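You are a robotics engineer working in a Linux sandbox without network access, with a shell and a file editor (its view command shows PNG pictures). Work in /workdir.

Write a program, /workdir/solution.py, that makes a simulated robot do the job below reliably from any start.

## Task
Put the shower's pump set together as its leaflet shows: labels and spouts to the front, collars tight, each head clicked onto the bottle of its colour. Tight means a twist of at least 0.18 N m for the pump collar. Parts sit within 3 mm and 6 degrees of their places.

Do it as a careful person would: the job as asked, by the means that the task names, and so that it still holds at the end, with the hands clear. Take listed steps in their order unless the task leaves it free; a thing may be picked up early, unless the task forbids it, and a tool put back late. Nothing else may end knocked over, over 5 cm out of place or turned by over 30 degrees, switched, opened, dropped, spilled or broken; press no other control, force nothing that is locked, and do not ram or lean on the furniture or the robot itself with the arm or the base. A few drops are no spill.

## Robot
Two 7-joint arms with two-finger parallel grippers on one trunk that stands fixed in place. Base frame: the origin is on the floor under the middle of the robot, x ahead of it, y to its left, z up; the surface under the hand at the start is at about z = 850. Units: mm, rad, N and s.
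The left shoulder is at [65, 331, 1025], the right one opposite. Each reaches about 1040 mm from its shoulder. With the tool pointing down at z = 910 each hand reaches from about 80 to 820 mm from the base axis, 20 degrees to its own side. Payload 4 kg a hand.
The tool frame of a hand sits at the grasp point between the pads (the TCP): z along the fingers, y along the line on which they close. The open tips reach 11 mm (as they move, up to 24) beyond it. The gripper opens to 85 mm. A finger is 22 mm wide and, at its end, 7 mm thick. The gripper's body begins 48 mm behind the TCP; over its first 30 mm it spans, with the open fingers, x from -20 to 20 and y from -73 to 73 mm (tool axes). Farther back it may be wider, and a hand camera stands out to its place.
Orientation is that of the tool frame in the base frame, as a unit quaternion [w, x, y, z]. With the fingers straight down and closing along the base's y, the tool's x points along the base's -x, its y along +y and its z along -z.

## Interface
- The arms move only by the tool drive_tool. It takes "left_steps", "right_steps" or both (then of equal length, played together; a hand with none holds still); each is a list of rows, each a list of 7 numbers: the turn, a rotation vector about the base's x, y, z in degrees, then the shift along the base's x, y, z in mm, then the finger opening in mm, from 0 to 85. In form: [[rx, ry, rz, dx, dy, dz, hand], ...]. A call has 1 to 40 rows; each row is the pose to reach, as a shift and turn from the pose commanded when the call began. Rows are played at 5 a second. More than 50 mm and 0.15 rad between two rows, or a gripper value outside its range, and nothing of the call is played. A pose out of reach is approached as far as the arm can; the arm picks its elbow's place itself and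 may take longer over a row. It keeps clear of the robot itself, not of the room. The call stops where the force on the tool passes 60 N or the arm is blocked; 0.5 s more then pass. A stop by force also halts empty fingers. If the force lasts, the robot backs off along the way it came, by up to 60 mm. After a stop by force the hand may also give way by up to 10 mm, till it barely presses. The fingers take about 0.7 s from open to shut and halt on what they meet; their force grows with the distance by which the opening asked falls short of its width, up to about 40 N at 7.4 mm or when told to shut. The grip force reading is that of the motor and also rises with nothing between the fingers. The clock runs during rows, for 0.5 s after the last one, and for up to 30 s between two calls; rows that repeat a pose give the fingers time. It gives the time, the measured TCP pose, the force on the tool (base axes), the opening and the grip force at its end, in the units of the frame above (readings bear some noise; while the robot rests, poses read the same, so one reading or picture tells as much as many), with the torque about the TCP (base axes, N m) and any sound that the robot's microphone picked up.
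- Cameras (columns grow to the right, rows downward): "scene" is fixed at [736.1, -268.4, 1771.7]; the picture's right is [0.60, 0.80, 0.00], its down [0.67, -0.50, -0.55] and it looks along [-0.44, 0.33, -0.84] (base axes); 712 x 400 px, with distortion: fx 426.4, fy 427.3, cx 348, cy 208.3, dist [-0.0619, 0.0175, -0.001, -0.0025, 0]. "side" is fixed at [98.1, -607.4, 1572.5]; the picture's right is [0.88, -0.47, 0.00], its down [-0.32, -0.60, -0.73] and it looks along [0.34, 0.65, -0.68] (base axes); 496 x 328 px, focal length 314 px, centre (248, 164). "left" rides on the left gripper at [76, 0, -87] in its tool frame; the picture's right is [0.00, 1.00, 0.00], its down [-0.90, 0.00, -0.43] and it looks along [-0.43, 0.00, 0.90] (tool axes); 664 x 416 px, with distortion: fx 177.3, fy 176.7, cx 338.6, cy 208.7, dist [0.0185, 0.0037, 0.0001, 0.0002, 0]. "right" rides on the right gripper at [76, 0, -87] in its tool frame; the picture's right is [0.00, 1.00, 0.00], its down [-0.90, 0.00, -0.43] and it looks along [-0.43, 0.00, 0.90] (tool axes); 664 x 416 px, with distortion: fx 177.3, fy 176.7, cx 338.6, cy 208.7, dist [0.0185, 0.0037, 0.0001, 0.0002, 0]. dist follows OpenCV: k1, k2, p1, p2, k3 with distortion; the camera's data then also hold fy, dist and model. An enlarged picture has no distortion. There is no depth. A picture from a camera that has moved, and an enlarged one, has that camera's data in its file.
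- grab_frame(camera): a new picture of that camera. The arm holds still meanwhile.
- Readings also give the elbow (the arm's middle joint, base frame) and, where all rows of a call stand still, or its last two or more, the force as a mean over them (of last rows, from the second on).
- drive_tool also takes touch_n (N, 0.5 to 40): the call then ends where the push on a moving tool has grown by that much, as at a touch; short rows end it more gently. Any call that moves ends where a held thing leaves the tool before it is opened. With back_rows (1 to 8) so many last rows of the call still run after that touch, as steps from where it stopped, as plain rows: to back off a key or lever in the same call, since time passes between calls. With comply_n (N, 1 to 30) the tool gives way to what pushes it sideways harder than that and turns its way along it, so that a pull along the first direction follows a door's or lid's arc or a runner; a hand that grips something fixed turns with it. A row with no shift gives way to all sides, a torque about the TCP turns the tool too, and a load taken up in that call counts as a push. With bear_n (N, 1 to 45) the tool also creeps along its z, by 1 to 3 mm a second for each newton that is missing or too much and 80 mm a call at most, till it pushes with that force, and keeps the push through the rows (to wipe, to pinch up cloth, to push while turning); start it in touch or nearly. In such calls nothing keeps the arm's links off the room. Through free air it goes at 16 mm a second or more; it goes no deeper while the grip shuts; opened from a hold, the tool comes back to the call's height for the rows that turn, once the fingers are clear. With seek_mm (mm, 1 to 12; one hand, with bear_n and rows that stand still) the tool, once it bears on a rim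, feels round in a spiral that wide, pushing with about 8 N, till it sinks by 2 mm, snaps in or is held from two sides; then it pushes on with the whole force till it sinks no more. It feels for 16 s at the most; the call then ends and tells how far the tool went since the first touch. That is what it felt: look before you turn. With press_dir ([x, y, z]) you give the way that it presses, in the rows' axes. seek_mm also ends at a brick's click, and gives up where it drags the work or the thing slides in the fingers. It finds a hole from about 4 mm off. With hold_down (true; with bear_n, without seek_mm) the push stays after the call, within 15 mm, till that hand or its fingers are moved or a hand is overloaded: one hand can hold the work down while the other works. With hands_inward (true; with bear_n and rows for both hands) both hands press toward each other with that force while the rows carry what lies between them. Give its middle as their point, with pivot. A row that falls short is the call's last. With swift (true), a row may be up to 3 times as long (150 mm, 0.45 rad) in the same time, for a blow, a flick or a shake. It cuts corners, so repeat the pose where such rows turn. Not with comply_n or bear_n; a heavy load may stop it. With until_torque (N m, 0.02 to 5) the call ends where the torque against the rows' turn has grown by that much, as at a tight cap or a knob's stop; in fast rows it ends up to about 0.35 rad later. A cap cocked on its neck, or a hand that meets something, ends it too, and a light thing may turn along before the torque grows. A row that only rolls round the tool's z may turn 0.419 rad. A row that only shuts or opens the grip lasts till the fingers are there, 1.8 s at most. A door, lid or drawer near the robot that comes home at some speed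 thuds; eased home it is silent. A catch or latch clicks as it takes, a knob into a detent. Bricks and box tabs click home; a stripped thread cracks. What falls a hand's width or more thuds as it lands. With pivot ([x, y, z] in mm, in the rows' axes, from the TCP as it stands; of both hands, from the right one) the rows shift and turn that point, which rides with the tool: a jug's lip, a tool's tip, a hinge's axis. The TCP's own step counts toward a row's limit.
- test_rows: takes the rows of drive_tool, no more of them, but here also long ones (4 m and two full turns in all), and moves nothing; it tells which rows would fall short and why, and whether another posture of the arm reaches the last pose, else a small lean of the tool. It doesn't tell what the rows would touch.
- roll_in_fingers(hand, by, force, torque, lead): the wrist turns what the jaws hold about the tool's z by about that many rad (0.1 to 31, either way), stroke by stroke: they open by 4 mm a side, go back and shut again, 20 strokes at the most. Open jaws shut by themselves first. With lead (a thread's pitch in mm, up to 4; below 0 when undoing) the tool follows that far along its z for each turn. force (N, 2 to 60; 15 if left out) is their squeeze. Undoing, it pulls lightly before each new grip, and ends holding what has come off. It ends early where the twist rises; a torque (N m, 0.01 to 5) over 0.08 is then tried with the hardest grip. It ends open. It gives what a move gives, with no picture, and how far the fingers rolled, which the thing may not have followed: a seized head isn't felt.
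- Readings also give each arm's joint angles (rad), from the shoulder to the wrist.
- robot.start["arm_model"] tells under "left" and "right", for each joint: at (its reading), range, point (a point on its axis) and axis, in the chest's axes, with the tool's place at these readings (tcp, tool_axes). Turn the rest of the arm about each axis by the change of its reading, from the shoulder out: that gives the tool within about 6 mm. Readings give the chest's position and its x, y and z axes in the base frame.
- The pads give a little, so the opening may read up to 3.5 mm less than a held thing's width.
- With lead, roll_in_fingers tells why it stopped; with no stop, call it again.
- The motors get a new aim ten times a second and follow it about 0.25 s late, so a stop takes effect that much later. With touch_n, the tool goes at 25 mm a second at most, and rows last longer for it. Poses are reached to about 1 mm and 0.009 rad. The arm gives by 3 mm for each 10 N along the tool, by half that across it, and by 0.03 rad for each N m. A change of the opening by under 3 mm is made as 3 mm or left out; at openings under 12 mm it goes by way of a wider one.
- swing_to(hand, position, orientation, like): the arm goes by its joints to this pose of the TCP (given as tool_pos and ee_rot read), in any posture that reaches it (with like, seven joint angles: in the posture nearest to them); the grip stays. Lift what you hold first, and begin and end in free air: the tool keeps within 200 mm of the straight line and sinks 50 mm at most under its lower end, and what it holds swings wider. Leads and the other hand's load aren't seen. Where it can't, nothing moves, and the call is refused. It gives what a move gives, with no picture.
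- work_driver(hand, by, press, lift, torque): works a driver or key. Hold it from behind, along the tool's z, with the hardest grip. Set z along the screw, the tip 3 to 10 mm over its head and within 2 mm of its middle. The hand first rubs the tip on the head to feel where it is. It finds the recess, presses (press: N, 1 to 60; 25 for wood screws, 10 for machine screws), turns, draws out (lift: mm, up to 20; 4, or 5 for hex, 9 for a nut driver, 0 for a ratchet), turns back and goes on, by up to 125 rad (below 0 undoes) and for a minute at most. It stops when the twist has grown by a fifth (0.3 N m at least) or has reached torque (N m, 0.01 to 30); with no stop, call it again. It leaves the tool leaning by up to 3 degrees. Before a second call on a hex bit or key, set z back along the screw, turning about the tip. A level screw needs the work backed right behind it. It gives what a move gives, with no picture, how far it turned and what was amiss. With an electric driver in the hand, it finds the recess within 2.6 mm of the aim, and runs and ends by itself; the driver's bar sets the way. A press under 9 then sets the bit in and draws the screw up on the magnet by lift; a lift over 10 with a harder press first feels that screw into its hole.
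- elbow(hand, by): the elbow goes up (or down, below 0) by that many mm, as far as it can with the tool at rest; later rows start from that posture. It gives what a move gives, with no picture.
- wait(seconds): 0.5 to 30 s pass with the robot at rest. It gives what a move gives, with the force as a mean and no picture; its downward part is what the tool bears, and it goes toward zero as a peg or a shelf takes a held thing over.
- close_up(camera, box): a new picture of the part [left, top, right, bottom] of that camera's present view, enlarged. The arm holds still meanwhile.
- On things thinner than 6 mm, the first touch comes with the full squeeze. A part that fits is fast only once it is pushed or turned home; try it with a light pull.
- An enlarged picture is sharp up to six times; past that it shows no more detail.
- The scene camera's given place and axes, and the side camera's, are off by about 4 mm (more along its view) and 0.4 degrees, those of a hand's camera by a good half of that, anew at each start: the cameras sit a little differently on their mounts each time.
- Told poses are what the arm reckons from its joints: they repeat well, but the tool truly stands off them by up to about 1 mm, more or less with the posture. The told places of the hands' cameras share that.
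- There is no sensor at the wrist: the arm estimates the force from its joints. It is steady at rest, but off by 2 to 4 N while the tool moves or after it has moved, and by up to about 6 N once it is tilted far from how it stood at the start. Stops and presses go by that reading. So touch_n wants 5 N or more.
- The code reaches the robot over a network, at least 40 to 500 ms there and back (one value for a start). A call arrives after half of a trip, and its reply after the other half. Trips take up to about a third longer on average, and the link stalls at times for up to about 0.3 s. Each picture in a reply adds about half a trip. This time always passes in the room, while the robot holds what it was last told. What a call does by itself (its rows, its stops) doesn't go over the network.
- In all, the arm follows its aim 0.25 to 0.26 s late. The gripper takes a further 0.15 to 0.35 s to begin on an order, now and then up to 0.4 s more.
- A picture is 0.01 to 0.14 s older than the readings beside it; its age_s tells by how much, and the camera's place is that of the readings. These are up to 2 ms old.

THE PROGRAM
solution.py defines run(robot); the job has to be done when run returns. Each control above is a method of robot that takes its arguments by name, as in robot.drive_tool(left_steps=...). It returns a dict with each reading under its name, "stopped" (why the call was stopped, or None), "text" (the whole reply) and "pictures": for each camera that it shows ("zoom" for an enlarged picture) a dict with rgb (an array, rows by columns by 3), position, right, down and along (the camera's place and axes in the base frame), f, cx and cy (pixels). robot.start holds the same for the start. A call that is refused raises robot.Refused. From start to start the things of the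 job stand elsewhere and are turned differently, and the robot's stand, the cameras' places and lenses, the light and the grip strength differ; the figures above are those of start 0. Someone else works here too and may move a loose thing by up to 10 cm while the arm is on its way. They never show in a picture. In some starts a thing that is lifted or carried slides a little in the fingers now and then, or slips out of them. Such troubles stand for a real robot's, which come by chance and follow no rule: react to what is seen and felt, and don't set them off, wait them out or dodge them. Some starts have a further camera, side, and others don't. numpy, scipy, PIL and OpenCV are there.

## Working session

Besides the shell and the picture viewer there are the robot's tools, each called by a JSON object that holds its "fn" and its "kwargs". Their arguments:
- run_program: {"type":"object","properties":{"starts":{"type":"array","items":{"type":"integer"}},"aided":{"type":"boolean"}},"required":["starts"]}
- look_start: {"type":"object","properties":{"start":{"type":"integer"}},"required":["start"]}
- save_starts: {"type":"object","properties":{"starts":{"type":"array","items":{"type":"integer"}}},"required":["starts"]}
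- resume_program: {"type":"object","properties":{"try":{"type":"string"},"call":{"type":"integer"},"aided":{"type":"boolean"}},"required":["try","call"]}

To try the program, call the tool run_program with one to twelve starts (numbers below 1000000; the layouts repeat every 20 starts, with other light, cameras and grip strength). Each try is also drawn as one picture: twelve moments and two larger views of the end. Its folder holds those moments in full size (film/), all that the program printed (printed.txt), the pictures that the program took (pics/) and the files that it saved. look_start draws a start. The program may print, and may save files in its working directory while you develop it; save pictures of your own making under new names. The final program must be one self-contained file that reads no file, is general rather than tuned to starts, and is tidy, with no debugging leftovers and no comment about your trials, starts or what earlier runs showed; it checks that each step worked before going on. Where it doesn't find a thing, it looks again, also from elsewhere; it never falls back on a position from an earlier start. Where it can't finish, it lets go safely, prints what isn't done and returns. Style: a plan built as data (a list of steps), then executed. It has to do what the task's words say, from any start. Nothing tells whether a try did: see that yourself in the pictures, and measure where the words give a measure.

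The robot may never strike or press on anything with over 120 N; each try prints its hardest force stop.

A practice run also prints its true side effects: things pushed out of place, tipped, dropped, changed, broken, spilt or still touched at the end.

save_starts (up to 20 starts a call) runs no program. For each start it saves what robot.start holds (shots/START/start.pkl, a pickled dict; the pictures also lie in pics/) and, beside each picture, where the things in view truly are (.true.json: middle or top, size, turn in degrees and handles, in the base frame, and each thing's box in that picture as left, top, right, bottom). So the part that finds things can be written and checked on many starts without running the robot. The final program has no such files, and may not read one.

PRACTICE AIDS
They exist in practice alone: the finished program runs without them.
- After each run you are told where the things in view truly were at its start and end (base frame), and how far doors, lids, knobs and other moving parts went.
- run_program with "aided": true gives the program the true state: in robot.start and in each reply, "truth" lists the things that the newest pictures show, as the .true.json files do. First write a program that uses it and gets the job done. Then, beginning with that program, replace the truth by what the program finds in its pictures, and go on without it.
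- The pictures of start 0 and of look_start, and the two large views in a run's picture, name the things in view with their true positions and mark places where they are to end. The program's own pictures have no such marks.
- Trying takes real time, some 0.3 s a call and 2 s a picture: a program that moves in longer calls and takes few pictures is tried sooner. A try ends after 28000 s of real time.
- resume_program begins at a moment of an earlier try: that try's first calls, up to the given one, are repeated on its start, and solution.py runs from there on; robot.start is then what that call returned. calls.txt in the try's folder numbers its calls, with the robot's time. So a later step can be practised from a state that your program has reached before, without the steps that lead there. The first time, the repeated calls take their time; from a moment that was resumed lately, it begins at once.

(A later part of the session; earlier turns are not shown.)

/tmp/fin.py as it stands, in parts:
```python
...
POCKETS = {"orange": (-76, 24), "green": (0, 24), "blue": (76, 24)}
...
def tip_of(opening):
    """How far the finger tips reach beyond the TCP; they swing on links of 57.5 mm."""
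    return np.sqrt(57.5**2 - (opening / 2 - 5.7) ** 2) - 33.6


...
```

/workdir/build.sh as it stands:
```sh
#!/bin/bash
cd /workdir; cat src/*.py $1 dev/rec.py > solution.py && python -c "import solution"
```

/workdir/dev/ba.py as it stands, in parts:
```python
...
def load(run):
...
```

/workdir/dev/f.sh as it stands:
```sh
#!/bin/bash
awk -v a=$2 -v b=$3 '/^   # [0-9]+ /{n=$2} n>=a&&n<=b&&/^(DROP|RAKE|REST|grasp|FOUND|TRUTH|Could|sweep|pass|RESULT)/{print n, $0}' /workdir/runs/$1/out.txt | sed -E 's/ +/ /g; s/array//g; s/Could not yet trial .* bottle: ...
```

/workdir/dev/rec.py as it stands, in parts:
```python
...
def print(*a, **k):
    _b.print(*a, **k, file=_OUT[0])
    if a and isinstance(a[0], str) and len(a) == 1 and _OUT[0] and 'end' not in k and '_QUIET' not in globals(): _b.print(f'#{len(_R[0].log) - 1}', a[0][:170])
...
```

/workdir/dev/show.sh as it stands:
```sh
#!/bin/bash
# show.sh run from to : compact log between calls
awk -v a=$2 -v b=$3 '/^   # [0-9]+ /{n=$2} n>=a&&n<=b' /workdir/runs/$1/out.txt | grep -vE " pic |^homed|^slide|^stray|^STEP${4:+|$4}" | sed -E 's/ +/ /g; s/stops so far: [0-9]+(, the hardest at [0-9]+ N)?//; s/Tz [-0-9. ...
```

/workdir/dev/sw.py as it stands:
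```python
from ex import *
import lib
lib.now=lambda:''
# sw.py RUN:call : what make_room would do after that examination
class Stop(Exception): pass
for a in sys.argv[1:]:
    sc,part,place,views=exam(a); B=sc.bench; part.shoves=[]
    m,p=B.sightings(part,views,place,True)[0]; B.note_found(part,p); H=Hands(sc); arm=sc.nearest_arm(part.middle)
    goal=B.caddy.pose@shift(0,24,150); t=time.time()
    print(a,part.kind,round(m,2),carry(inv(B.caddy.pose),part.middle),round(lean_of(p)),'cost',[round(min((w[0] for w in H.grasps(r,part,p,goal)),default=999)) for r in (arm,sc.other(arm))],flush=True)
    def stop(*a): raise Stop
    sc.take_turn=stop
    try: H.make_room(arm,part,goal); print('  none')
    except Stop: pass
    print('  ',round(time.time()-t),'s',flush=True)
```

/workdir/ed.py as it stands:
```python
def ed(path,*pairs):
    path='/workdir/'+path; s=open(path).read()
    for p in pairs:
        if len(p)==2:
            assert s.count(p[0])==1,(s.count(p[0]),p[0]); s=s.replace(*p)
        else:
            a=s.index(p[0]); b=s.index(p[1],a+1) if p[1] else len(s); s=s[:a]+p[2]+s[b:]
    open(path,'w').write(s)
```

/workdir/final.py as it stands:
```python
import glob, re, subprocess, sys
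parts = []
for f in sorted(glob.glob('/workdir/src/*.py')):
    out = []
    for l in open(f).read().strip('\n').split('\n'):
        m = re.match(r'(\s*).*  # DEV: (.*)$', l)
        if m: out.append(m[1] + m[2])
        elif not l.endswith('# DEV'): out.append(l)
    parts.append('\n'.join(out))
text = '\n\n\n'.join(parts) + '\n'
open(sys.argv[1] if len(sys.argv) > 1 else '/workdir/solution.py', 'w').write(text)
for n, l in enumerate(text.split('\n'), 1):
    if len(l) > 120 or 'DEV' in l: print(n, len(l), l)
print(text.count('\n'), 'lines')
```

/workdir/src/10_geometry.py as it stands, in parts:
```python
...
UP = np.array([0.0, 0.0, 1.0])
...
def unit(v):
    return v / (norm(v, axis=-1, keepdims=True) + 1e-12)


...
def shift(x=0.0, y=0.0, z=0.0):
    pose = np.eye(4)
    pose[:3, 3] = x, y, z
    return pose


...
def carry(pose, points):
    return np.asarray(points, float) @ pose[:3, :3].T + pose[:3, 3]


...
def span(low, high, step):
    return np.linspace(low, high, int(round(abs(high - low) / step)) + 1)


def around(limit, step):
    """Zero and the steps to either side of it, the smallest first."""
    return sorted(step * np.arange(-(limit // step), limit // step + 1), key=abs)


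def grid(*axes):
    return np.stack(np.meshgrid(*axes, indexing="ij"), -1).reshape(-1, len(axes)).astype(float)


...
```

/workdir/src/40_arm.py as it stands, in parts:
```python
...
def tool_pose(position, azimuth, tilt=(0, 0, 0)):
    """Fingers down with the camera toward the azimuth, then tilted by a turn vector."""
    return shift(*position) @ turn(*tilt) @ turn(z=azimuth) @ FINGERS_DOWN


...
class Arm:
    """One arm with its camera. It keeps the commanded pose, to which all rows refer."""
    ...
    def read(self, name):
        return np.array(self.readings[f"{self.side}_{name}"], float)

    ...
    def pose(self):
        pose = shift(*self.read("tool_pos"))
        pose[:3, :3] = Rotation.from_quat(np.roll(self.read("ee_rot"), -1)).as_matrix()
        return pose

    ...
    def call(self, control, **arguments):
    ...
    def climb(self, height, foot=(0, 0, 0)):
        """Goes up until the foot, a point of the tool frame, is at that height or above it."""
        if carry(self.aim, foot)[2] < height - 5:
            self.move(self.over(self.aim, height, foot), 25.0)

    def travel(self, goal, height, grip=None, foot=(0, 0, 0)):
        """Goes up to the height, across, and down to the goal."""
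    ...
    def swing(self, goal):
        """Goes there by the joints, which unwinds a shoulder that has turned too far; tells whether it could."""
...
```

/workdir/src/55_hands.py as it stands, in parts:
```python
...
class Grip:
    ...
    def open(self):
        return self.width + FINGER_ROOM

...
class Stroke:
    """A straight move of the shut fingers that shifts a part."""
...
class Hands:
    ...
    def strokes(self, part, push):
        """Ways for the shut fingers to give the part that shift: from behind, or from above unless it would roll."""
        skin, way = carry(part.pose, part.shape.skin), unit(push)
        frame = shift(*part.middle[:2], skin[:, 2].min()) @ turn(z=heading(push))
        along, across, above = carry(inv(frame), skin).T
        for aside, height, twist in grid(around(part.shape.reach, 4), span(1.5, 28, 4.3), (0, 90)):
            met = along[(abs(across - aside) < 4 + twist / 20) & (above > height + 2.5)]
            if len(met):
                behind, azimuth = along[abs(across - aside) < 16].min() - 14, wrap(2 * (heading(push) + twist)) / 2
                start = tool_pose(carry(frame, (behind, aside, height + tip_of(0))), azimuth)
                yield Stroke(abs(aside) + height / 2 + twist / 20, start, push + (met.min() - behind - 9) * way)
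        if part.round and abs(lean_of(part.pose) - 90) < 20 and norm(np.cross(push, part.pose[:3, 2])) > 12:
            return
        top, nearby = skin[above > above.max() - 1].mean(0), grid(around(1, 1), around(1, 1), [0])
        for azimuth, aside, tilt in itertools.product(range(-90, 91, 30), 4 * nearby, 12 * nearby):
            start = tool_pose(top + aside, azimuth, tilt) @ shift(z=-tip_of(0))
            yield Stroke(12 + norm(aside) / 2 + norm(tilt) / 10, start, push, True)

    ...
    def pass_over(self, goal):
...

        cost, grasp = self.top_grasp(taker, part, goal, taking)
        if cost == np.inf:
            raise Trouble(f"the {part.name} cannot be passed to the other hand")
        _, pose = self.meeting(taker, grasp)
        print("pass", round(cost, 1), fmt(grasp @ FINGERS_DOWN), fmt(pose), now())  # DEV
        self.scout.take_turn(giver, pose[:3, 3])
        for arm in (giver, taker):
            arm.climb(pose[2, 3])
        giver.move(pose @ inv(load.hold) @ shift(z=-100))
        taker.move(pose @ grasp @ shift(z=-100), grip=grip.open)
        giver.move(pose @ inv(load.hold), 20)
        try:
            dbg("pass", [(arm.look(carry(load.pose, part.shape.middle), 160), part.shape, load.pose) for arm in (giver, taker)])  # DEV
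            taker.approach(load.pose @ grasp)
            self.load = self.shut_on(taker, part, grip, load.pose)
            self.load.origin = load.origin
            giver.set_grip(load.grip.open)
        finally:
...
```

```bash
cd /workdir/dev && (timeout 550 python sw.py 051_330:576 051_336:269 051_336:374 051_318:383 > /tmp/a.txt 2>&1 &) ; timeout 550 python sw.py 051_307:390 051_307:473 051_321:474 051_318:859 051_313:730 2>&1 | cut -c1-200; sleep 20; cut -c1-200 /tmp/a.txt
```

```text
051_307:390 piston 1.06 [  36.53 -143.55    4.93] 94 cost [40, 40]
sweep drag 12.0 [513.28 -14.91 885.45] lean [-0.  0.] yaw -60.0 [-12.94 -48.3 ] [27, 27, 28, 14] 
   7 s
051_307:473 piston 1.12 [ -9.17 -42.62  23.  ] 94 cost [40, 40]
sweep drag 13.2 [394.67  33.53 902.84] lean [-0. 12.] yaw -60.5 [ 69.28 -40.  ] [6] 
   6 s
051_321:474 piston 1.16 [139.99 -18.47   5.15] 94 cost [39, 39]
sweep drag 12.0 [367.29 -73.61 885.91] lean [-0.  0.] yaw -90.0 [ 77.27 -20.71] [10] 
   6 s
051_318:859 piston 1.16 [144.16  32.95   5.44] 93 cost [21, 58]
sweep  25.2 [ 542.42 -230.2   874.46] lean [-0.  0.] yaw -90.0 [-139.97    0.  ] [21, 27, 20, 27, 22, 30, 19, 29, 24, 29, 30, 29, 29, 31, 36, 29] 
   32 s
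051_313:730 collar 0.89 [-29.63 -17.36  52.04] 141 cost [40, 44]
sweep drag 13.2 [ 405.34 -147.99  943.23] lean [-0. 12.] yaw -30.6 [43.3 25. ] [7] 
   3 s
051_330:576 piston 1.22 [ 66.96 100.01   6.31] 94 cost [34, 34]
sweep drag 12.0 [331.76 -92.15 886.77] lean [-0. -0.] yaw 60.0 [ -0. -30.] [27, 30, 40, 40, 15, 35, 35, 40, 40, 41, 41, 43, 43, 43, 43] 
   30 s
051_336:269 spring 0.93 [-6.06 88.97  5.93] 90 cost [45, 45]
sweep drag 13.2 [ 353.   -159.38  883.95] lean [12.  0.] yaw -90.0 [14.49 -3.88] [51, 54, 52, 57, 58, 56, 53, 57, 59, 59, 54] 
   30 s
051_336:374 spring 1.01 [-37.56  87.86   6.05] 90 cost [41, 41]
sweep drag 13.2 [ 384.37 -156.3   883.95] lean [12.  0.] yaw -90.0 [  7.5  -12.99] [50, 51, 53, 49, 53, 54, 55, 49, 56, 57, 51, 54, 51, 50] 
   38 s
```

```bash
cd /workdir && cat > e1.py <<'EOF'
from ed import ed
ed('src/55_hands.py',
('''        for aside, height, twist in grid(around(part.shape.reach, 4), span(1.5, 28, 4.3), (0, 90)):
''','''        bottles = carry(self.bench.caddy.pose, [(*pocket, 0) for pocket in POCKETS.values()])
        outward = unit(np.cross(UP, min(part.middle - bottles, key=norm)))
        for aside, height, twist, lean in grid(around(part.shape.reach, 4), span(1.5, 28, 4.3), (0, 90), (0, 14, 28)):
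'''),
('''                start = tool_pose(carry(frame, (behind, aside, height + tip_of(0))), azimuth)
                yield Stroke(abs(aside) + height / 2 + twist / 20, start, push + (met.min() - behind - 9) * way)
''','''                start = tool_pose(carry(frame, (behind, aside, height)), azimuth, lean * outward) @ shift(z=-tip_of(0))
                cost = abs(aside) + height / 2 + twist / 20 + lean / 7
                yield Stroke(cost, start, push + (met.min() - behind - 9) * way)
'''))
EOF
python e1.py; grep -n "def grid" -A4 src/10_geometry.py; cd dev; (timeout 570 python sw.py 051_330:576 051_336:269 051_336:374 051_318:383 > /tmp/a.txt 2>&1 &) ; timeout 550 python sw.py 051_307:390 051_307:473 051_321:474 051_318:859 051_318:478 2>&1 | cut -c1-200; sleep 30; cut -c1-200 /tmp/a.txt
```

```text
81:def grid(*axes):
82-    return np.stack(np.meshgrid(*axes, indexing="ij"), -1).reshape(-1, len(axes)).astype(float)
83-
84-
85-# An edge is a table of samples: point, tangent, radius, slope. Where the radius
051_307:390 piston 1.06 [  36.53 -143.55    4.93] 94 cost [40, 40]
sweep drag 12.0 [513.28 -14.91 885.45] lean [-0.  0.] yaw -60.0 [-12.94 -48.3 ] [27, 27, 28, 14] 
   8 s
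051_307:473 piston 1.12 [ -9.17 -42.62  23.  ] 94 cost [40, 40]
sweep drag 13.2 [394.67  33.53 902.84] lean [-0. 12.] yaw -60.5 [ 69.28 -40.  ] [6] 
   5 s
051_321:474 piston 1.16 [139.99 -18.47   5.15] 94 cost [39, 39]
sweep drag 12.0 [367.29 -73.61 885.91] lean [-0.  0.] yaw -90.0 [ 77.27 -20.71] [21, 11] 
   6 s
051_318:859 piston 1.16 [144.16  32.95   5.44] 93 cost [21, 58]
sweep  9.0 [ 495.09 -219.88  878.17] lean [13.91  1.57] yaw 0.2 [59.14  0.  ] [21, 21, 21, 22, 22, 22, 21, 22, 23, 23, 24, 25, 24, 21, 25, 30] 
   29 s
051_318:478 spring 0.93 [72.32 80.67  6.06] 90 cost [41, 41]
  none
   20 s
051_330:576 piston 1.22 [ 66.96 100.01   6.31] 94 cost [34, 34]
sweep  9.0 [ 306.56 -107.94  879.69] lean [13.95 -1.22] yaw -29.3 [ 81.11 -46.83] [6] 
   5 s
051_336:269 spring 0.93 [-6.06 88.97  5.93] 90 cost [45, 45]
sweep  17.5 [ 330.5  -152.11  878.5 ] lean [13.83  2.17] yaw -90.3 [135.72   0.  ] [16, 44, 46, 46, 46, 53, 55, 53, 58, 45, 59, 46, 58, 49, 59, 61] 
   38 s
051_336:374 spring 1.01 [-37.56  87.86   6.05] 90 cost [41, 41]
sweep  9.5 [ 367.06 -156.13  878.5 ] lean [11.6   7.84] yaw -90.8 [86.05  0.  ] [7] 
   6 s
051_318:383 spring 0.93 [47.83 86.18  6.08] 90 cost [39, 40]
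sweep drag 14.0 [ 587.57 -114.88  884.13] lean [-0.  0.] yaw -30.0 [  3.88 -14.49] [46] 
   25 s
```

```bash
cd /workdir && ls runs/051_start336/ex*.pkl runs/051_start330/ex*.pkl | tr '\n' ' '; echo '["051_start336", 269]' > dev/resume.json; ./build.sh dev/trial.py; cat dev/trials.json
```

```text
runs/051_start330/ex0217.pkl runs/051_start330/ex0255.pkl runs/051_start330/ex0304.pkl runs/051_start330/ex0320.pkl runs/051_start330/ex0348.pkl runs/051_start330/ex0375.pkl runs/051_start330/ex0405.pkl runs/051_start330/ex0419.pkl runs/051_start330/ex0467.pkl runs/051_start330/ex0505.pkl runs/051_start330/ex0576.pkl runs/051_start330/ex0608.pkl runs/051_start330/ex0640.pkl runs/051_start330/ex0672.pkl runs/051_start330/ex0704.pkl runs/051_start330/ex0736.pkl runs/051_start330/ex0768.pkl runs/051_start330/ex0800.pkl runs/051_start330/ex0832.pkl runs/051_start336/ex0226.pkl runs/051_start336/ex0269.pkl runs/051_start336/ex0304.pkl runs/051_start336/ex0338.pkl runs/051_start336/ex0374.pkl runs/051_start336/ex0406.pkl runs/051_start336/ex0441.pkl runs/051_start336/ex0478.pkl runs/051_start336/ex0513.pkl runs/051_start336/ex0548.pkl runs/051_start336/ex0596.pkl runs/051_start336/ex0638.pkl runs/051_start336/ex0695.pkl runs/051_start336/ex0739.pkl {"the spring of the green bottle":2,"the piston of the blue bottle":2,"the collar of the green bottle":2,"the green head of the green bottle":2}
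```

{"fn": "resume_program", "kwargs": {"try": "051_start336", "call": 269, "aided": true}}

```text
start 336: the program ran to its end; ended at 1101 s after 169 calls; force stops 0; side effects: none; picture: runs/052_start336/film.png
truly, at the start (base frame, mm): shower caddy base middle [342.0, -67.0, 872.0], turned -177.0 degrees; pump barrel middle [344.0, 201.0, 910.0], turned -92.0 degrees; pump spring middle [324.0, -172.0, 861.0], turned -120.0 degrees; pump piston middle [235.0, -375.0, 877.0], turned 154.0 degrees; empty shampoo bottle middle [440.0, 308.0, 912.0], turned -6.0 degrees; pump barrel middle [346.0, 263.0, 910.0], turned -92.0 degrees; pump spring middle [315.0, -424.0, 866.0], turned 131.0 degrees; pump piston middle [280.0, -217.0, 877.0], turned -23.0 degrees; empty conditioner bottle middle [432.0, 375.0, 912.0], turned -92.0 degrees; pump barrel middle [349.0, 326.0, 910.0], turned -92.0 degrees; pump spring middle [484.0, -378.0, 861.0], turned -54.0 degrees; pump piston middle [272.0, -340.0, 877.0], turned 35.0 degrees; empty body wash bottle middle [425.0, 203.0, 912.0], turned -92.0 degrees; refill funnel middle [225.0, 178.0, 883.0], turned 82.0 degrees; bottle brush middle [269.0, 315.0, 908.0], turned -92.0 degrees; pump collar middle [364.0, -220.0, 865.0], turned -90.0 degrees
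truly, at the end (base frame, mm): shower caddy base middle [342.0, -66.0, 872.0], turned -176.0 degrees; pump barrel middle [267.0, -95.0, 929.0], turned -91.0 degrees; pump spring middle [324.0, -172.0, 861.0], turned -120.0 degrees; pump piston middle [235.0, -375.0, 877.0], turned 154.0 degrees; empty shampoo bottle middle [419.0, -85.0, 925.0], turned -176.0 degrees; pump barrel middle [419.0, -85.0, 929.0], turned -89.0 degrees; pump spring middle [336.0, -197.0, 866.0], turned 139.0 degrees; pump piston middle [280.0, -217.0, 877.0], turned -23.0 degrees; empty conditioner bottle middle [343.0, -90.0, 925.0], turned -177.0 degrees; pump barrel middle [343.0, -90.0, 929.0], turned -90.0 degrees; pump spring middle [484.0, -378.0, 861.0], turned -54.0 degrees; pump piston middle [272.0, -340.0, 877.0], turned 35.0 degrees; empty body wash bottle middle [268.0, -95.0, 925.0], turned -177.0 degrees; refill funnel middle [225.0, 178.0, 883.0], turned 82.0 degrees; bottle brush middle [269.0, 315.0, 908.0], turned -92.0 degrees; pump collar middle [364.0, -220.0, 865.0], turned -90.0 degrees
```

```bash
cd /workdir; dev/f.sh 052_start336 0 2000; dev/show.sh 052_start336 8 22; grep -c swing runs/052_start336/out.txt; grep REFUSED runs/052_start336/out.txt
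```

```text
27 TRUTH (([ 353., -155., 856.]), 90) err (([ 0.42, 0.48, -0.48]), 90)
27 FOUND spring [ 348.97 -144.63 855.52] lean [82.08 36.92] yaw -65.8
27 sweep 17.5 [ 330.76 -152.16 878.5 ] lean [13.82 2.26] yaw -90.3 [135.71 0. ] [17, 43, 46, 46, 46, 53, 53, 58, 45, 59, 46, 58, 48, 59, 61, 60] 
35  the spring had to be pushed clear first.
58 TRUTH (([ 432., -128., 856.]), 90) err (([ 1.57, -0.77, -0.31]), 88)
58 FOUND spring [ 444.34 -129.98 855.33] lean [ -9.83 -87.57] yaw 91.2
58 sweep drag 15.2 [ 433.77 -137.57 884.43] lean [12. 0.] yaw -90.0 [28.98 -7.76] [26, 23, 12] 
66  the spring had to be pushed clear first.
92 TRUTH (([ 455., -131., 856.]), 90) err (([-0.86, -0.13, -0.48]), 90)
92 FOUND spring [ 464.96 -131.93 855.52] lean [ -6.58 -89.76] yaw 175.8
92 grasp right 21.4 10.9 [-20.86 9.73 10.9 ] lean [-23.29 -86.93] yaw -105.0
101 REST spring [418.4 230.42 860.52] lean [ -8.1 -89.64] yaw -5.2 
110  the spring cannot be passed to the other hand.
136 TRUTH (([407., 230., 861.]), 90) err (([ 0.77, -0.53, -0.48]), 90)
136 FOUND spring [396.95 230.28 860.52] lean [ 6.72 89.75] yaw -4.3
136 grasp left 4.7 -3.5 [-19.4 0. -3.5] lean [ -0. -90.] yaw 23.4
145 pass 12.8 [-0. -0. 37.9] lean [ 0. -0.] yaw 105.0 [ 370. -2.47 1182.14] lean [45. 0.] yaw -90.0 
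160 RESULT spring calls 160 (([0.78, 0.16, 0.5 ]), 1)
160 REST spring [ 334.82 -197.47 854.17] lean [0.04 0. ] yaw -150.0 
 # 9 r [264.3, -155.9, 1069.9] F [-0.9, -1.0, -1.2] op 85.1 0.2  
 # 10 r [361.4, -268.4, 1088.1] F [-0.1, -1.3, 0.8] op 85.1 0.0  
SEEN spring [ 353.29 -155.46 855.52] 0.9
 # 13 r [281.9, -155.0, 1069.8] F [0.3, -0.6, 1.0] op 85.1 0.1  
 # 14 r [282.7, -156.3, 1065.2] F [-0.4, 0.2, 0.0] op 85.1 0.1  
 # 16 r [379.5, -155.1, 1087.6] F [0.6, -0.2, -0.2] op 85.1 0.1  
 # 18 r [241.7, -51.3, 1070.3] F [1.4, -0.9, 0.2] op 85.1 0.2  
 # 19 r [242.4, -51.0, 1053.2] F [-0.4, 0.1, 1.4] op 85.1 0.0  
 # 21 r [242.1, -51.5, 1069.9] F [-0.3, -1.1, -1.5] op 85.1 0.0  
 # 22 r [213.1, -215.4, 1069.0] F [0.5, -1.4, 0.4] op 85.1 0.0  
3
```

```bash
cd /workdir && cat > /tmp/g.py <<'EOF'
import pickle
L=pickle.load(open('/workdir/runs/051_start336/log.pkl','rb'))
r=L[761][2]
print({k:v for k,v in r.items() if k.endswith(('tool_pos','ee_rot','joint angles'))}); print(L[762][1])
for n in (700,740,748,750,754,758): print(n,L[n][2].get('left_joint angles'))
EOF
python /tmp/g.py
```

```text
{'left_tool_pos': [429.8, 74.5, 1254.1], 'left_ee_rot': [0.379, 0.916, -0.124, 0.05], 'left_joint angles': [2.238, -0.534, 1.429, 1.356, -0.058, 1.321, -0.41], 'right_tool_pos': [291.0, -385.7, 1079.5], 'right_ee_rot': [-0.344, 0.939, 0.003, 0.001], 'right_joint angles': [-1.243, 0.162, -0.468, 1.838, -0.415, 1.67, 0.836]}
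{'hand': 'left', 'position': [266.20100334680444, -95.06001355891676, 1120.8208813024671], 'orientation': [0.0005371368502417683, 0.9999989358067337, 5.192349256067497e-17, -0.0013564178574600547], 'like': [1.1261713773039177, -0.0, 0.0, 1.356, -0.0, 1.321, -1.1263328715101524]}
700 [1.417, -0.808, 1.073, 2.065, 0.056, 1.216, -0.41]
740 [1.415, -0.808, 1.073, 2.066, 0.056, 1.216, -0.408]
748 [1.386, -0.724, 0.941, 1.798, -0.042, 1.457, -0.485]
750 [2.199, -0.538, 1.407, 1.258, -0.061, 1.438, -0.419]
754 [2.327, -0.538, 1.492, 1.48, -0.049, 1.148, -0.426]
758 [2.238, -0.534, 1.429, 1.356, -0.058, 1.321, -0.41]
```

```bash
cd /workdir && cat > dev/wound.py <<'EOF'

def run(robot):
    readings = dict(robot.start)
    A = {side: Arm(robot, side, readings) for side in ("left", "right")}
    L, R = A['left'], A['right']
    R.call('swing_to', hand='right', position=[291.0, -385.7, 1079.5], orientation=[-0.344, 0.939, 0.003, 0.001], like=[-1.243, 0.162, -0.468, 1.838, -0.415, 1.67, 0.836])
    for goal in ((266.2, -95.06), (240, -160), (300, -200)):
        L.call('swing_to', hand='left', position=[429.8, 74.5, 1254.1], orientation=[0.379, 0.916, -0.124, 0.05], like=[2.238, -0.534, 1.429, 1.356, -0.058, 1.321, -0.41])
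        L.aim = L.pose; print('J', L.read('joint angles'))
        try: L.travel(tool_pose((*goal, 1060), 0), 1010, foot=(0, 0, 50))
        except Trouble as t: print(str(t))
        print('J', L.read('joint angles'), L.pose[:3, 3])
        L.travel(tool_pose((400, 250, 1150), 0), 1100)
EOF
./build.sh dev/wound.py
```

```text
(no output)
```

{"fn": "run_program", "kwargs": {"starts": [336], "aided": true}}

```text
start 336: the program ran to its end; ended at 65 s after 19 calls; force stops 0; side effects: none; picture: runs/053_start336/film.png
truly, at the start (base frame, mm): shower caddy base middle [342.0, -67.0, 872.0], turned -177.0 degrees; pump barrel middle [344.0, 201.0, 910.0], turned -92.0 degrees; pump spring middle [324.0, -172.0, 861.0], turned -120.0 degrees; pump piston middle [235.0, -375.0, 877.0], turned 154.0 degrees; empty shampoo bottle middle [440.0, 308.0, 912.0], turned -6.0 degrees; pump barrel middle [346.0, 263.0, 910.0], turned -92.0 degrees; pump spring middle [315.0, -424.0, 866.0], turned 131.0 degrees; pump piston middle [280.0, -217.0, 877.0], turned -23.0 degrees; empty conditioner bottle middle [432.0, 375.0, 912.0], turned -92.0 degrees; pump barrel middle [349.0, 326.0, 910.0], turned -92.0 degrees; pump spring middle [484.0, -378.0, 861.0], turned -54.0 degrees; pump piston middle [272.0, -340.0, 877.0], turned 35.0 degrees; empty body wash bottle middle [425.0, 203.0, 912.0], turned -92.0 degrees; refill funnel middle [225.0, 178.0, 883.0], turned 82.0 degrees; bottle brush middle [269.0, 315.0, 908.0], turned -92.0 degrees; pump collar middle [364.0, -220.0, 865.0], turned -90.0 degrees
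truly, at the end (base frame, mm): shower caddy base middle [342.0, -67.0, 872.0], turned -177.0 degrees; pump barrel middle [344.0, 201.0, 910.0], turned -92.0 degrees; pump spring middle [324.0, -172.0, 861.0], turned -120.0 degrees; pump piston middle [235.0, -375.0, 877.0], turned 154.0 degrees; empty shampoo bottle middle [440.0, 308.0, 912.0], turned -6.0 degrees; pump barrel middle [346.0, 263.0, 910.0], turned -92.0 degrees; pump spring middle [315.0, -424.0, 866.0], turned 131.0 degrees; pump piston middle [280.0, -217.0, 877.0], turned -23.0 degrees; empty conditioner bottle middle [432.0, 375.0, 912.0], turned -92.0 degrees; pump barrel middle [349.0, 326.0, 910.0], turned -92.0 degrees; pump spring middle [484.0, -378.0, 861.0], turned -54.0 degrees; pump piston middle [272.0, -340.0, 877.0], turned 35.0 degrees; empty body wash bottle middle [425.0, 203.0, 912.0], turned -92.0 degrees; refill funnel middle [225.0, 178.0, 883.0], turned 82.0 degrees; bottle brush middle [269.0, 315.0, 908.0], turned -92.0 degrees; pump collar middle [364.0, -220.0, 865.0], turned -90.0 degrees
```

```bash
cd /workdir; cut -c1-330 runs/053_start336/out.txt
```

```text
   # 1 swing r  t 5.9 [290.9, -385.6, 1079.4] F [1.4, 0.4, -0.8] Tz 0.11 op 85.1 0.0 j7 0.848 
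   # 2 swing l  t 15.8 [430.0, 74.7, 1254.2] F [0.1, 0.5, 0.4] Tz 0.13 op 85.1 0.0 j7 -0.403 
J [ 2.23 -0.53  1.43  1.36 -0.07  1.32 -0.4 ]
   # 3 swing l  t 20.4 [265.8, -94.9, 1119.9] F [2.4, 2.1, -0.3] Tz -0.06 op 85.1 0.0 j7 -1.103 
   # 4 drive l  t 21.7 [266.9, -95.7, 1120.5] F [1.1, 1.5, 0.0] Tz 0.05 op 85.1 0.1 j7 -1.096 
   # 5 drive l  t 23.5 [266.3, -95.1, 1059.2] F [0.7, 1.8, 0.1] Tz 0.07 op 85.1 0.0 j7 -1.098 
J [ 1.14  0.39  0.05  1.32 -0.02  1.43 -1.1 ] [ 266.3  -95.1 1059.2]
   # 6 drive l  t 24.9 [266.4, -95.4, 1100.3] F [2.2, 1.0, 0.5] Tz -0.05 op 85.1 0.0 j7 -1.1 
   # 7 drive l  t 28.3 [399.5, 250.4, 1150.7] F [1.4, -0.2, -1.5] Tz -0.01 op 85.1 0.0 j7 -0.195 
   # 8 swing l  t 33.7 [429.6, 74.6, 1254.1] F [2.7, 1.2, -1.7] Tz -0.15 op 85.1 0.0 j7 -0.394 
J [ 2.23 -0.52  1.45  1.35 -0.07  1.33 -0.39]
   # 9 swing l  t 38.2 [240.2, -160.1, 1120.1] F [0.8, 2.2, 1.1] Tz -0.06 op 85.1 0.0 j7 -1.194 
   # 10 drive l  t 39.5 [239.9, -160.0, 1119.7] F [1.9, 2.9, 0.8] Tz 0.07 op 85.1 0.0 j7 -1.19 
   # 11 drive l  t 41.2 [240.2, -159.9, 1060.0] F [2.2, 1.8, 0.0] Tz 0.04 op 85.1 0.0 j7 -1.189 
J [ 1.25  0.52  0.07  1.11 -0.04  1.51 -1.19] [ 240.2 -159.9 1060. ]
   # 12 drive l  t 42.8 [239.5, -159.8, 1100.1] F [1.0, 0.7, -1.6] Tz 0.08 op 85.1 0.0 j7 -1.196 
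   # 13 drive l  t 46.5 [399.6, 250.5, 1150.0] F [-0.7, 1.2, -0.3] Tz -0.02 op 85.1 0.0 j7 -0.194 
   # 14 swing l  t 51.7 [429.7, 73.9, 1254.0] F [-0.2, -0.7, -0.5] Tz 0.05 op 85.1 0.0 j7 -0.403 
J [ 2.24 -0.53  1.44  1.35 -0.07  1.32 -0.4 ]
   # 15 swing l  t 56.1 [300.4, -200.3, 1120.2] F [0.7, 0.1, 1.3] Tz 0.04 op 85.1 0.1 j7 -1.1 
   # 16 drive l  t 57.4 [300.4, -200.0, 1119.9] F [-0.8, 2.9, 0.8] Tz 0.0 op 85.1 0.0 j7 -1.096 
   # 17 drive l  t 59.1 [299.2, -200.0, 1059.9] F [1.7, 0.4, -1.2] Tz -0.04 op 85.1 0.1 j7 -1.08 
J [ 1.22  0.68  0.17  0.83 -0.1   1.62 -1.08] [ 299.2 -200.  1059.9]
   # 18 drive l  t 60.6 [299.1, -199.2, 1099.7] F [0.9, 1.0, -1.3] Tz -0.1 op 85.1 0.1 j7 -1.087 
   # 19 drive l  t 64.7 [399.2, 250.3, 1150.4] F [0.1, 0.7, -0.2] Tz -0.05 op 85.1 0.1 j7 -0.192 
END [real 54 cpu 1]
```

```bash
cd /workdir && echo '["051_start336", 739]' > dev/resume.json; ./build.sh dev/trial.py
```

```text
(no output)
```

{"fn": "resume_program", "kwargs": {"try": "051_start336", "call": 739, "aided": true}}

```text
start 336: the program ran to its end; ended at 2308 s after 134 calls; force stops 0; side effects: none; picture: runs/054_start336/film.png
truly, at the start (base frame, mm): shower caddy base middle [342.0, -67.0, 872.0], turned -177.0 degrees; pump barrel middle [344.0, 201.0, 910.0], turned -92.0 degrees; pump spring middle [324.0, -172.0, 861.0], turned -120.0 degrees; pump piston middle [235.0, -375.0, 877.0], turned 154.0 degrees; empty shampoo bottle middle [440.0, 308.0, 912.0], turned -6.0 degrees; pump barrel middle [346.0, 263.0, 910.0], turned -92.0 degrees; pump spring middle [315.0, -424.0, 866.0], turned 131.0 degrees; pump piston middle [280.0, -217.0, 877.0], turned -23.0 degrees; empty conditioner bottle middle [432.0, 375.0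, 912.0], turned -92.0 degrees; pump barrel middle [349.0, 326.0, 910.0], turned -92.0 degrees; pump spring middle [484.0, -378.0, 861.0], turned -54.0 degrees; pump piston middle [272.0, -340.0, 877.0], turned 35.0 degrees; empty body wash bottle middle [425.0, 203.0, 912.0], turned -92.0 degrees; refill funnel middle [225.0, 178.0, 883.0], turned 82.0 degrees; bottle brush middle [269.0, 315.0, 908.0], turned -92.0 degrees; pump collar middle [364.0, -220.0, 865.0], turned -90.0 degrees
truly, at the end (base frame, mm): shower caddy base middle [342.0, -67.0, 872.0], turned -177.0 degrees; pump barrel middle [267.0, -95.0, 929.0], turned -91.0 degrees; pump spring middle [324.0, -172.0, 861.0], turned -120.0 degrees; pump piston middle [235.0, -375.0, 877.0], turned 154.0 degrees; empty shampoo bottle middle [419.0, -85.0, 925.0], turned -176.0 degrees; pump barrel middle [419.0, -85.0, 929.0], turned -89.0 degrees; pump spring middle [432.0, -146.0, 856.0], turned -177.0 degrees; pump piston middle [378.0, 231.0, 877.0], turned -99.0 degrees; empty conditioner bottle middle [343.0, -91.0, 925.0], turned -177.0 degrees; pump barrel middle [343.0, -90.0, 929.0], turned -90.0 degrees; pump spring middle [484.0, -378.0, 861.0], turned -54.0 degrees; pump piston middle [272.0, -340.0, 877.0], turned 35.0 degrees; empty body wash bottle middle [268.0, -95.0, 925.0], turned -177.0 degrees; refill funnel middle [225.0, 178.0, 883.0], turned 82.0 degrees; bottle brush middle [269.0, 315.0, 908.0], turned -92.0 degrees; pump collar middle [364.0, -220.0, 865.0], turned -90.0 degrees
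```

```bash
cd /workdir; dev/f.sh 054_start336 0 2000;  grep -n -A5 REFUSED runs/054_start336/out.txt | cut -c1-220 | head -30
```

```text
28 TRUTH (([ 289., -397., 860.]), 93) err (([ 0.01, -0.1 , 0.06]), 93)
28 FOUND piston [ 289.81 -419.05 861.25] lean [-93.03 -3.39] yaw -87.9
28 grasp right 5.1 5 [-19.37 0. 3.95] lean [ -0. -93.09] yaw -0.0
35 pass 1.0 [ 0. -0. 50.88] lean [0. 0.] yaw -105.0 [ 430. -3.54 1176.13] lean [-45. 0.] yaw 90.0 
55  the left arm fell short of its goal.
60 REST piston [ 279.87 -217.42 854.67] lean [-0.08 0.01] yaw 93.9 
65  the left arm fell short of its goal.
70 REST piston [ 287.59 -247.55 854.68] lean [-0.08 0.01] yaw 93.9 
75  the left arm fell short of its goal.
80 REST piston [377.59 231.36 854.68] lean [-0.08 0.01] yaw 93.9 
89  the left arm fell short of its goal.
116 TRUTH (([377., 231., 877.]), 0) err (([ 0.19, 0.16, -0.33]), 0)
116 FOUND piston [377.19 231.16 854.67] lean [0. 0.] yaw 3.8
116 grasp left 0.0 36 [ 0. 0. 50.88] lean [-0. 0.] yaw 0.0
126 RESULT piston calls 126 (([-0.1 , 0.02, 1.02]), 0)
126 REST piston [377.05 231.22 854.68] lean [-0.03 -0.04] yaw 4.7 
59:   # 51 swing_to REFUSED it found no way there; nothing moved
60:   # 52 swing_to REFUSED it found no way there; nothing moved
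61-   # 53 drive l  t 2151.2 [367.5, -25.8, 1159.7] F [1.1, 2.8, 1.4] Tz -0.11 op 8.5 36.7 j7 -1.239 left hand out of reach, approached as far as the arm can: row 6 (row 6: joint 1 at its end (1 is at the shoulder); shor
62-   # 54 drive l  t 2152.3 [367.1, -25.8, 1159.8] F [0.7, 3.6, 0.9] Tz -0.07 op 8.5 36.3 j7 -1.237 left hand out of reach, approached as far as the arm can: row 1 (row 1: joint 1 at its end (1 is at the shoulder); shor
63-   # 55 drive l  t 2153.8 [367.1, -25.8, 1159.7] F [0.6, 3.5, 0.8] Tz -0.07 op 8.5 36.3 j7 -1.237 
64-Could not yet trial the piston of the blue bottle: the left arm fell short of its goal.
65-STEP trial the piston of the blue bottle [real 1378 cpu 32]
66:   # 56 swing_to REFUSED it found no way there; nothing moved
67:   # 57 swing_to REFUSED it found no way there; nothing moved
68-   # 58 drive l  t 2155.8 [367.1, -25.8, 1159.7] F [0.5, 3.8, 1.0] Tz -0.07 op 8.5 37.0 j7 -1.237 left hand out of reach, approached as far as the arm can: row 1 (row 1: joint 1 at its end (1 is at the shoulder); shor
69-   # 59 drive l  t 2156.9 [367.1, -25.8, 1159.7] F [0.4, 3.7, 0.9] Tz -0.07 op 8.5 36.9 j7 -1.237 left hand out of reach, approached as far as the arm can: row 1 (row 1: joint 1 at its end (1 is at the shoulder); shor
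70-   # 60 drive l  t 2158.4 [367.1, -25.8, 1159.7] F [0.7, 3.7, 0.9] Tz -0.07 op 8.5 36.8 j7 -1.237 
71-REST piston [ 279.87 -217.42  854.67] lean [-0.08  0.01] yaw 93.9 [real 1385 cpu 32]
72-   # 61 drive r  t 2160.5 [291.1, -457.5, 1079.6] F [2.1, 0.8, -1.2] Tz 0.36 op 22.0 0.1 j7 0.874 
73:   # 62 swing_to REFUSED it found no way there; nothing moved
74:   # 63 swing_to REFUSED it found no way there; nothing moved
75-   # 64 drive l  t 2162.8 [367.3, -26.8, 1159.7] F [0.9, 2.4, 2.1] Tz -0.01 op 8.5 36.5 j7 -1.244 left hand out of reach, approached as far as the arm can: row 1 (row 1: joint 1 at its end (1 is at the shoulder); shor
76-   # 65 drive l  t 2164.0 [367.8, -27.7, 1160.6] F [0.0, 5.2, 0.9] Tz 0.02 op 8.5 36.7 j7 -1.244 left hand out of reach, approached as far as the arm can: row 1 (row 1: joint 1 at its end (1 is at the shoulder); short
77-Could not yet trial the piston of the blue bottle: the left arm fell short of its goal.
78-STEP trial the piston of the blue bottle [real 1392 cpu 32]
79:   # 66 swing_to REFUSED it found no way there; nothing moved
80:   # 67 swing_to REFUSED it found no way there; nothing moved
81-   # 68 drive l  t 2166.0 [367.7, -27.7, 1160.6] F [0.0, 5.1, 0.8] Tz 0.02 op 8.5 36.5 j7 -1.244 left hand out of reach, approached as far as the arm can: row 1 (row 1: joint 1 at its end (1 is at the shoulder); short
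82-   # 69 drive l  t 2167.1 [367.7, -27.7, 1160.5] F [0.0, 5.1, 0.8] Tz 0.02 op 8.5 36.4 j7 -1.244 left hand out of reach, approached as far as the arm can: row 1 (row 1: joint 1 at its end (1 is at the shoulder); short
83-   # 70 drive l  t 2168.6 [367.7, -27.7, 1160.6] F [0.1, 5.1, 1.0] Tz 0.02 op 8.5 36.7 j7 -1.244 
84-REST piston [ 287.59 -247.55  854.68] lean [-0.08  0.01] yaw 93.9 [real 1399 cpu 33]
85-   # 71 drive r  t 2170.5 [292.2, -488.1, 1079.7] F [2.9, 1.6, -1.0] Tz 0.37 op 22.0 0.0 j7 0.89 
86:   # 72 swing_to REFUSED it found no way there; nothing moved
87:   # 73 swing_to REFUSED it found no way there; nothing moved
88-   # 74 drive l  t 2172.4 [368.2, -28.8, 1160.5] F [0.9, 3.3, -0.3] Tz -0.02 op 8.5 36.4 j7 -1.244 left hand out of reach, approached as far as the arm can: row 1 (row 1: joint 1 at its end (1 is at the shoulder); sho
```

```bash
cd /workdir && grep -hE "# [0-9]+ swing [lr]" runs/04[0-9]_*/out.txt runs/05[01]_*/out.txt | awk '{for(i=1;i<=NF;i++) if($i=="op"){ if($(i+2)>6) l++; else e++}} END{print "loaded",l,"empty",e}'; for f in $(grep -l "swing_to REFUSED" runs/*/out.txt); do echo $f $(grep -c "swing_to REFUSED" $f); grep -m1 -A1 "swing_to REFUSED" $f | cut -c1-150; done; grep -hE "# [0-9]+ swing [lr]" runs/04[0-9]_*/out.txt runs/05[01]_*/out.txt | awk '{for(i=1;i<=NF;i++) if($i=="op"){ if($(i+2)>6) print}}' | cut -c1-150 | head -8
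```

```text
loaded 36 empty 527
runs/040_start119/out.txt 8
   # 702 swing_to REFUSED it found no way there; nothing moved
   # 703 drive r  t 1659.6 [22.5, -75.9, 1129.5] F [1.6, 0.3, -0.1] Tz -0.2 op 85.3 0.1 j7 -0.49 right hand out of reach, approached as far as the arm
runs/041_start121/out.txt 3
   # 701 swing_to REFUSED it found no way there; nothing moved
   # 702 drive r  t 1786.0 [406.0, 23.2, 1165.0] F [0.2, -0.7, -1.4] Tz -0.04 op 8.2 38.9 j7 -1.082 right hand out of reach, approached as far as the 
runs/041_start127/out.txt 3
   # 490 swing_to REFUSED it found no way there; nothing moved
   # 491 drive r  t 1199.4 [371.9, 28.4, 1148.4] F [0.5, -0.1, 0.2] Tz 0.08 op 11.5 20.4 j7 -1.216 right hand out of reach, approached as far as the a
runs/048_start307/out.txt 1
   # 460 swing_to REFUSED it found no way there; nothing moved
   # 461 drive r  t 1165.8 [325.2, -26.5, 1180.5] F [0.8, -2.0, 1.0] Tz 0.21 op 22.1 25.7 j7 0.014 
runs/049_start302/out.txt 1
   # 540 swing_to REFUSED it found no way there; nothing moved
   # 541 drive l  t 1419.7 [283.7, -3.1, 1124.6] F [0.0, -1.0, -0.6] Tz -0.02 op 21.6 25.1 j7 -1.812 
runs/051_start336/out.txt 17
   # 762 swing_to REFUSED it found no way there; nothing moved
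   # 763 drive l  t 2099.4 [317.3, -42.2, 1162.2] F [1.8, 2.4, 0.1] Tz -0.07 op 8.5 36.3 j7 -1.227 left hand out of reach, approached as far as the ar
runs/054_start336/out.txt 14
   # 51 swing_to REFUSED it found no way there; nothing moved
   # 52 swing_to REFUSED it found no way there; nothing moved
   # 403 swing r  t 933.7 [290.1, -368.6, 1092.4] F [2.1, 0.3, 0.5] Tz 0.01 op 22.1 17.4 j7 0.37 
   # 444 swing r  t 1048.4 [289.5, -368.7, 1093.1] F [0.9, 0.0, -1.2] Tz -0.04 op 22.5 16.7 j7 0.435 
   # 485 swing r  t 1164.1 [290.2, -369.3, 1092.7] F [0.6, 1.7, 0.7] Tz 0.0 op 22.1 16.6 j7 0.513 
   # 526 swing r  t 1277.3 [290.0, -368.2, 1092.6] F [1.1, -0.1, 0.9] Tz -0.04 op 22.1 16.6 j7 0.447 
   # 1089 swing l  t 2522.3 [259.9, 343.1, 1208.3] F [-1.3, 0.7, 0.5] Tz 0.22 op 19.9 16.8 j7 -0.274 
   # 221 swing r  t 509.8 [280.7, 226.4, 1188.3] F [1.3, 0.0, 0.0] Tz 0.0 op 24.9 22.6 j7 -0.824 
   # 327 swing r  t 816.2 [281.2, 225.8, 1189.2] F [0.3, 0.0, -0.5] Tz 0.15 op 23.5 18.5 j7 -0.803 
   # 740 swing r  t 1781.6 [294.1, -204.9, 1121.1] F [1.8, -0.2, 0.0] Tz 0.07 op 8.4 36.7 j7 -0.492 
```

```bash
cd /workdir && cp old/src_o/40_arm.py src/40_arm.py && cat > e1.py <<'EOF'
from ed import ed
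ed('src/55_hands.py',
('''            arm.climb(pose[2, 3])
''','''            arm.climb(pose[2, 3])
        taker.swing(taker.aim)
'''))
EOF
python e1.py; ./build.sh dev/trial.py
```

```text
(no output)
```

{"fn": "resume_program", "kwargs": {"try": "051_start336", "call": 739, "aided": true}}

```text
start 336: the program ran to its end; ended at 2189 s after 62 calls; force stops 0; side effects: none; picture: runs/055_start336/film.png
truly, at the start (base frame, mm): shower caddy base middle [342.0, -67.0, 872.0], turned -177.0 degrees; pump barrel middle [344.0, 201.0, 910.0], turned -92.0 degrees; pump spring middle [324.0, -172.0, 861.0], turned -120.0 degrees; pump piston middle [235.0, -375.0, 877.0], turned 154.0 degrees; empty shampoo bottle middle [440.0, 308.0, 912.0], turned -6.0 degrees; pump barrel middle [346.0, 263.0, 910.0], turned -92.0 degrees; pump spring middle [315.0, -424.0, 866.0], turned 131.0 degrees; pump piston middle [280.0, -217.0, 877.0], turned -23.0 degrees; empty conditioner bottle middle [432.0, 375.0, 912.0], turned -92.0 degrees; pump barrel middle [349.0, 326.0, 910.0], turned -92.0 degrees; pump spring middle [484.0, -378.0, 861.0], turned -54.0 degrees; pump piston middle [272.0, -340.0, 877.0], turned 35.0 degrees; empty body wash bottle middle [425.0, 203.0, 912.0], turned -92.0 degrees; refill funnel middle [225.0, 178.0, 883.0], turned 82.0 degrees; bottle brush middle [269.0, 315.0, 908.0], turned -92.0 degrees; pump collar middle [364.0, -220.0, 865.0], turned -90.0 degrees
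truly, at the end (base frame, mm): shower caddy base middle [342.0, -67.0, 872.0], turned -177.0 degrees; pump barrel middle [267.0, -95.0, 929.0], turned -91.0 degrees; pump spring middle [324.0, -172.0, 861.0], turned -120.0 degrees; pump piston middle [235.0, -375.0, 877.0], turned 154.0 degrees; empty shampoo bottle middle [419.0, -85.0, 925.0], turned -176.0 degrees; pump barrel middle [419.0, -85.0, 929.0], turned -89.0 degrees; pump spring middle [432.0, -146.0, 856.0], turned -177.0 degrees; pump piston middle [280.0, -218.0, 877.0], turned -99.0 degrees; empty conditioner bottle middle [343.0, -91.0, 925.0], turned -177.0 degrees; pump barrel middle [343.0, -90.0, 929.0], turned -90.0 degrees; pump spring middle [484.0, -378.0, 861.0], turned -54.0 degrees; pump piston middle [272.0, -340.0, 877.0], turned 35.0 degrees; empty body wash bottle middle [268.0, -95.0, 925.0], turned -177.0 degrees; refill funnel middle [225.0, 178.0, 883.0], turned 82.0 degrees; bottle brush middle [269.0, 315.0, 908.0], turned -92.0 degrees; pump collar middle [364.0, -220.0, 865.0], turned -90.0 degrees
```

```bash
cd /workdir; dev/f.sh 055_start336 0 2000;  dev/show.sh 055_start336 35 62 | cut -c1-110; python final.py; wc -l solution.py
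```

```text
28 TRUTH (([ 289., -397., 860.]), 93) err (([ 0.03, -0.14, 0.01]), 93)
28 FOUND piston [ 289.81 -419.09 861.32] lean [-93.34 -3.33] yaw -95.3
28 grasp right 5.0 5 [-19.36 0.15 3.85] lean [ -0.72 -93.4 ] yaw -0.4
35 pass 0.9 [ 0. -0. 50.88] lean [0. 0.] yaw -105.0 [ 430. -3.54 1176.13] lean [-45. 0.] yaw 90.0 
53 RESULT piston calls 53 (([-0.63, 0.41, 0.24]), 0)
53 REST piston [ 279.87 -217.42 854.67] lean [-0.08 0.01] yaw 93.9 
 # 35 r [288.9, -413.6, 925.8] F [-1.0, 1.6, -1.7] op 12.1 21.1  
pass 0.9 [ 0. -0. 50.88] lean [0. 0.] yaw -105.0 [ 430. -3.54 1176.13] lean [-45. 0.] yaw 90.0 [real 120 cpu 3
 # 36 r [288.9, -414.1, 1176.2] F [1.7, -0.6, -1.3] op 12.1 20.8  
 # 37 l [291.4, 264.6, 1176.7] F [3.0, -0.1, 0.0] op 19.3 0.1  
 # 38 swing l [291.2, 265.3, 1175.9] F [1.6, 1.2, -1.7] op 19.3 0.1  
 # 39 r [429.9, -89.8, 1259.3] F [2.0, 1.8, 0.5] op 12.1 21.1  
 # 40 l [429.9, 102.2, 1283.4] F [1.5, 1.5, 2.5] op 19.3 0.0  
 # 41 r [429.1, -14.6, 1192.8] F [1.4, 0.5, -1.9] op 12.1 20.8  
 # 44 l {8} [429.0, 32.3, 1211.8] F [3.1, 2.5, 1.9] op 19.3 0.0  
 # 45 l [428.9, 32.4, 1212.2] F [2.8, 2.4, 1.6] op 8.5 37.2  
 # 46 r [429.2, -14.8, 1193.0] F [1.5, 0.3, -2.7] op 22.0 0.1  
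 # 47 r [429.2, -89.8, 1259.5] F [2.4, 0.7, -1.1] op 22.0 0.1  
 # 48 l [429.2, 74.6, 1254.8] F [0.1, 1.0, -0.4] op 8.5 36.4  
 # 49 swing r [291.7, -385.8, 1139.5] F [1.1, 1.9, -1.0] op 22.0 0.0  
 # 50 r [291.4, -386.0, 1139.5] F [1.6, 2.8, -1.0] op 22.0 0.1  
 # 51 r [290.8, -386.3, 1079.9] F [2.3, 1.8, 0.1] op 22.0 0.0  
 # 52 l [341.2, -66.6, 1059.6] F [0.1, 2.9, 1.1] op 8.5 36.8  
RESULT piston calls 53 (array([-0.63, 0.41, 0.24]), 0)
REST piston [ 279.87 -217.42 854.67] lean [-0.08 0.01] yaw 93.9 [real 185 cpu 39]
 # 54 r [290.4, -458.0, 1079.9] F [1.1, 1.7, -2.0] op 22.0 0.1  
 # 55 l [279.2, -217.2, 1060.4] F [1.9, 2.3, 0.5] op 8.5 36.7  
 # 56 l {8} [279.8, -217.5, 910.9] F [0.3, 2.5, 1.5] op 8.5 36.7  
 # 57 l {6} [280.0, -217.8, 905.8] F [2.2, 1.9, 1.0] op 8.5 36.9  
 # 58 l [280.0, -217.6, 905.8] F [2.0, 2.2, 0.5] op 18.0 0.0  
 # 59 l [279.7, -217.3, 951.3] F [0.8, 3.1, -2.3] op 18.0 0.1  
 # 60 l [279.8, -217.7, 1034.9] F [1.4, 1.9, -1.4] op 18.0 0.0  
 # 61 l [279.8, -217.1, 1079.5] F [0.8, 3.7, -0.8] op 18.0 0.1  
 # 62 l [291.2, 254.0, 1080.3] F [1.8, -0.5, 0.5] op 18.0 0.1  
END [real 213 cpu 39]
2341 lines
2341 solution.py
```

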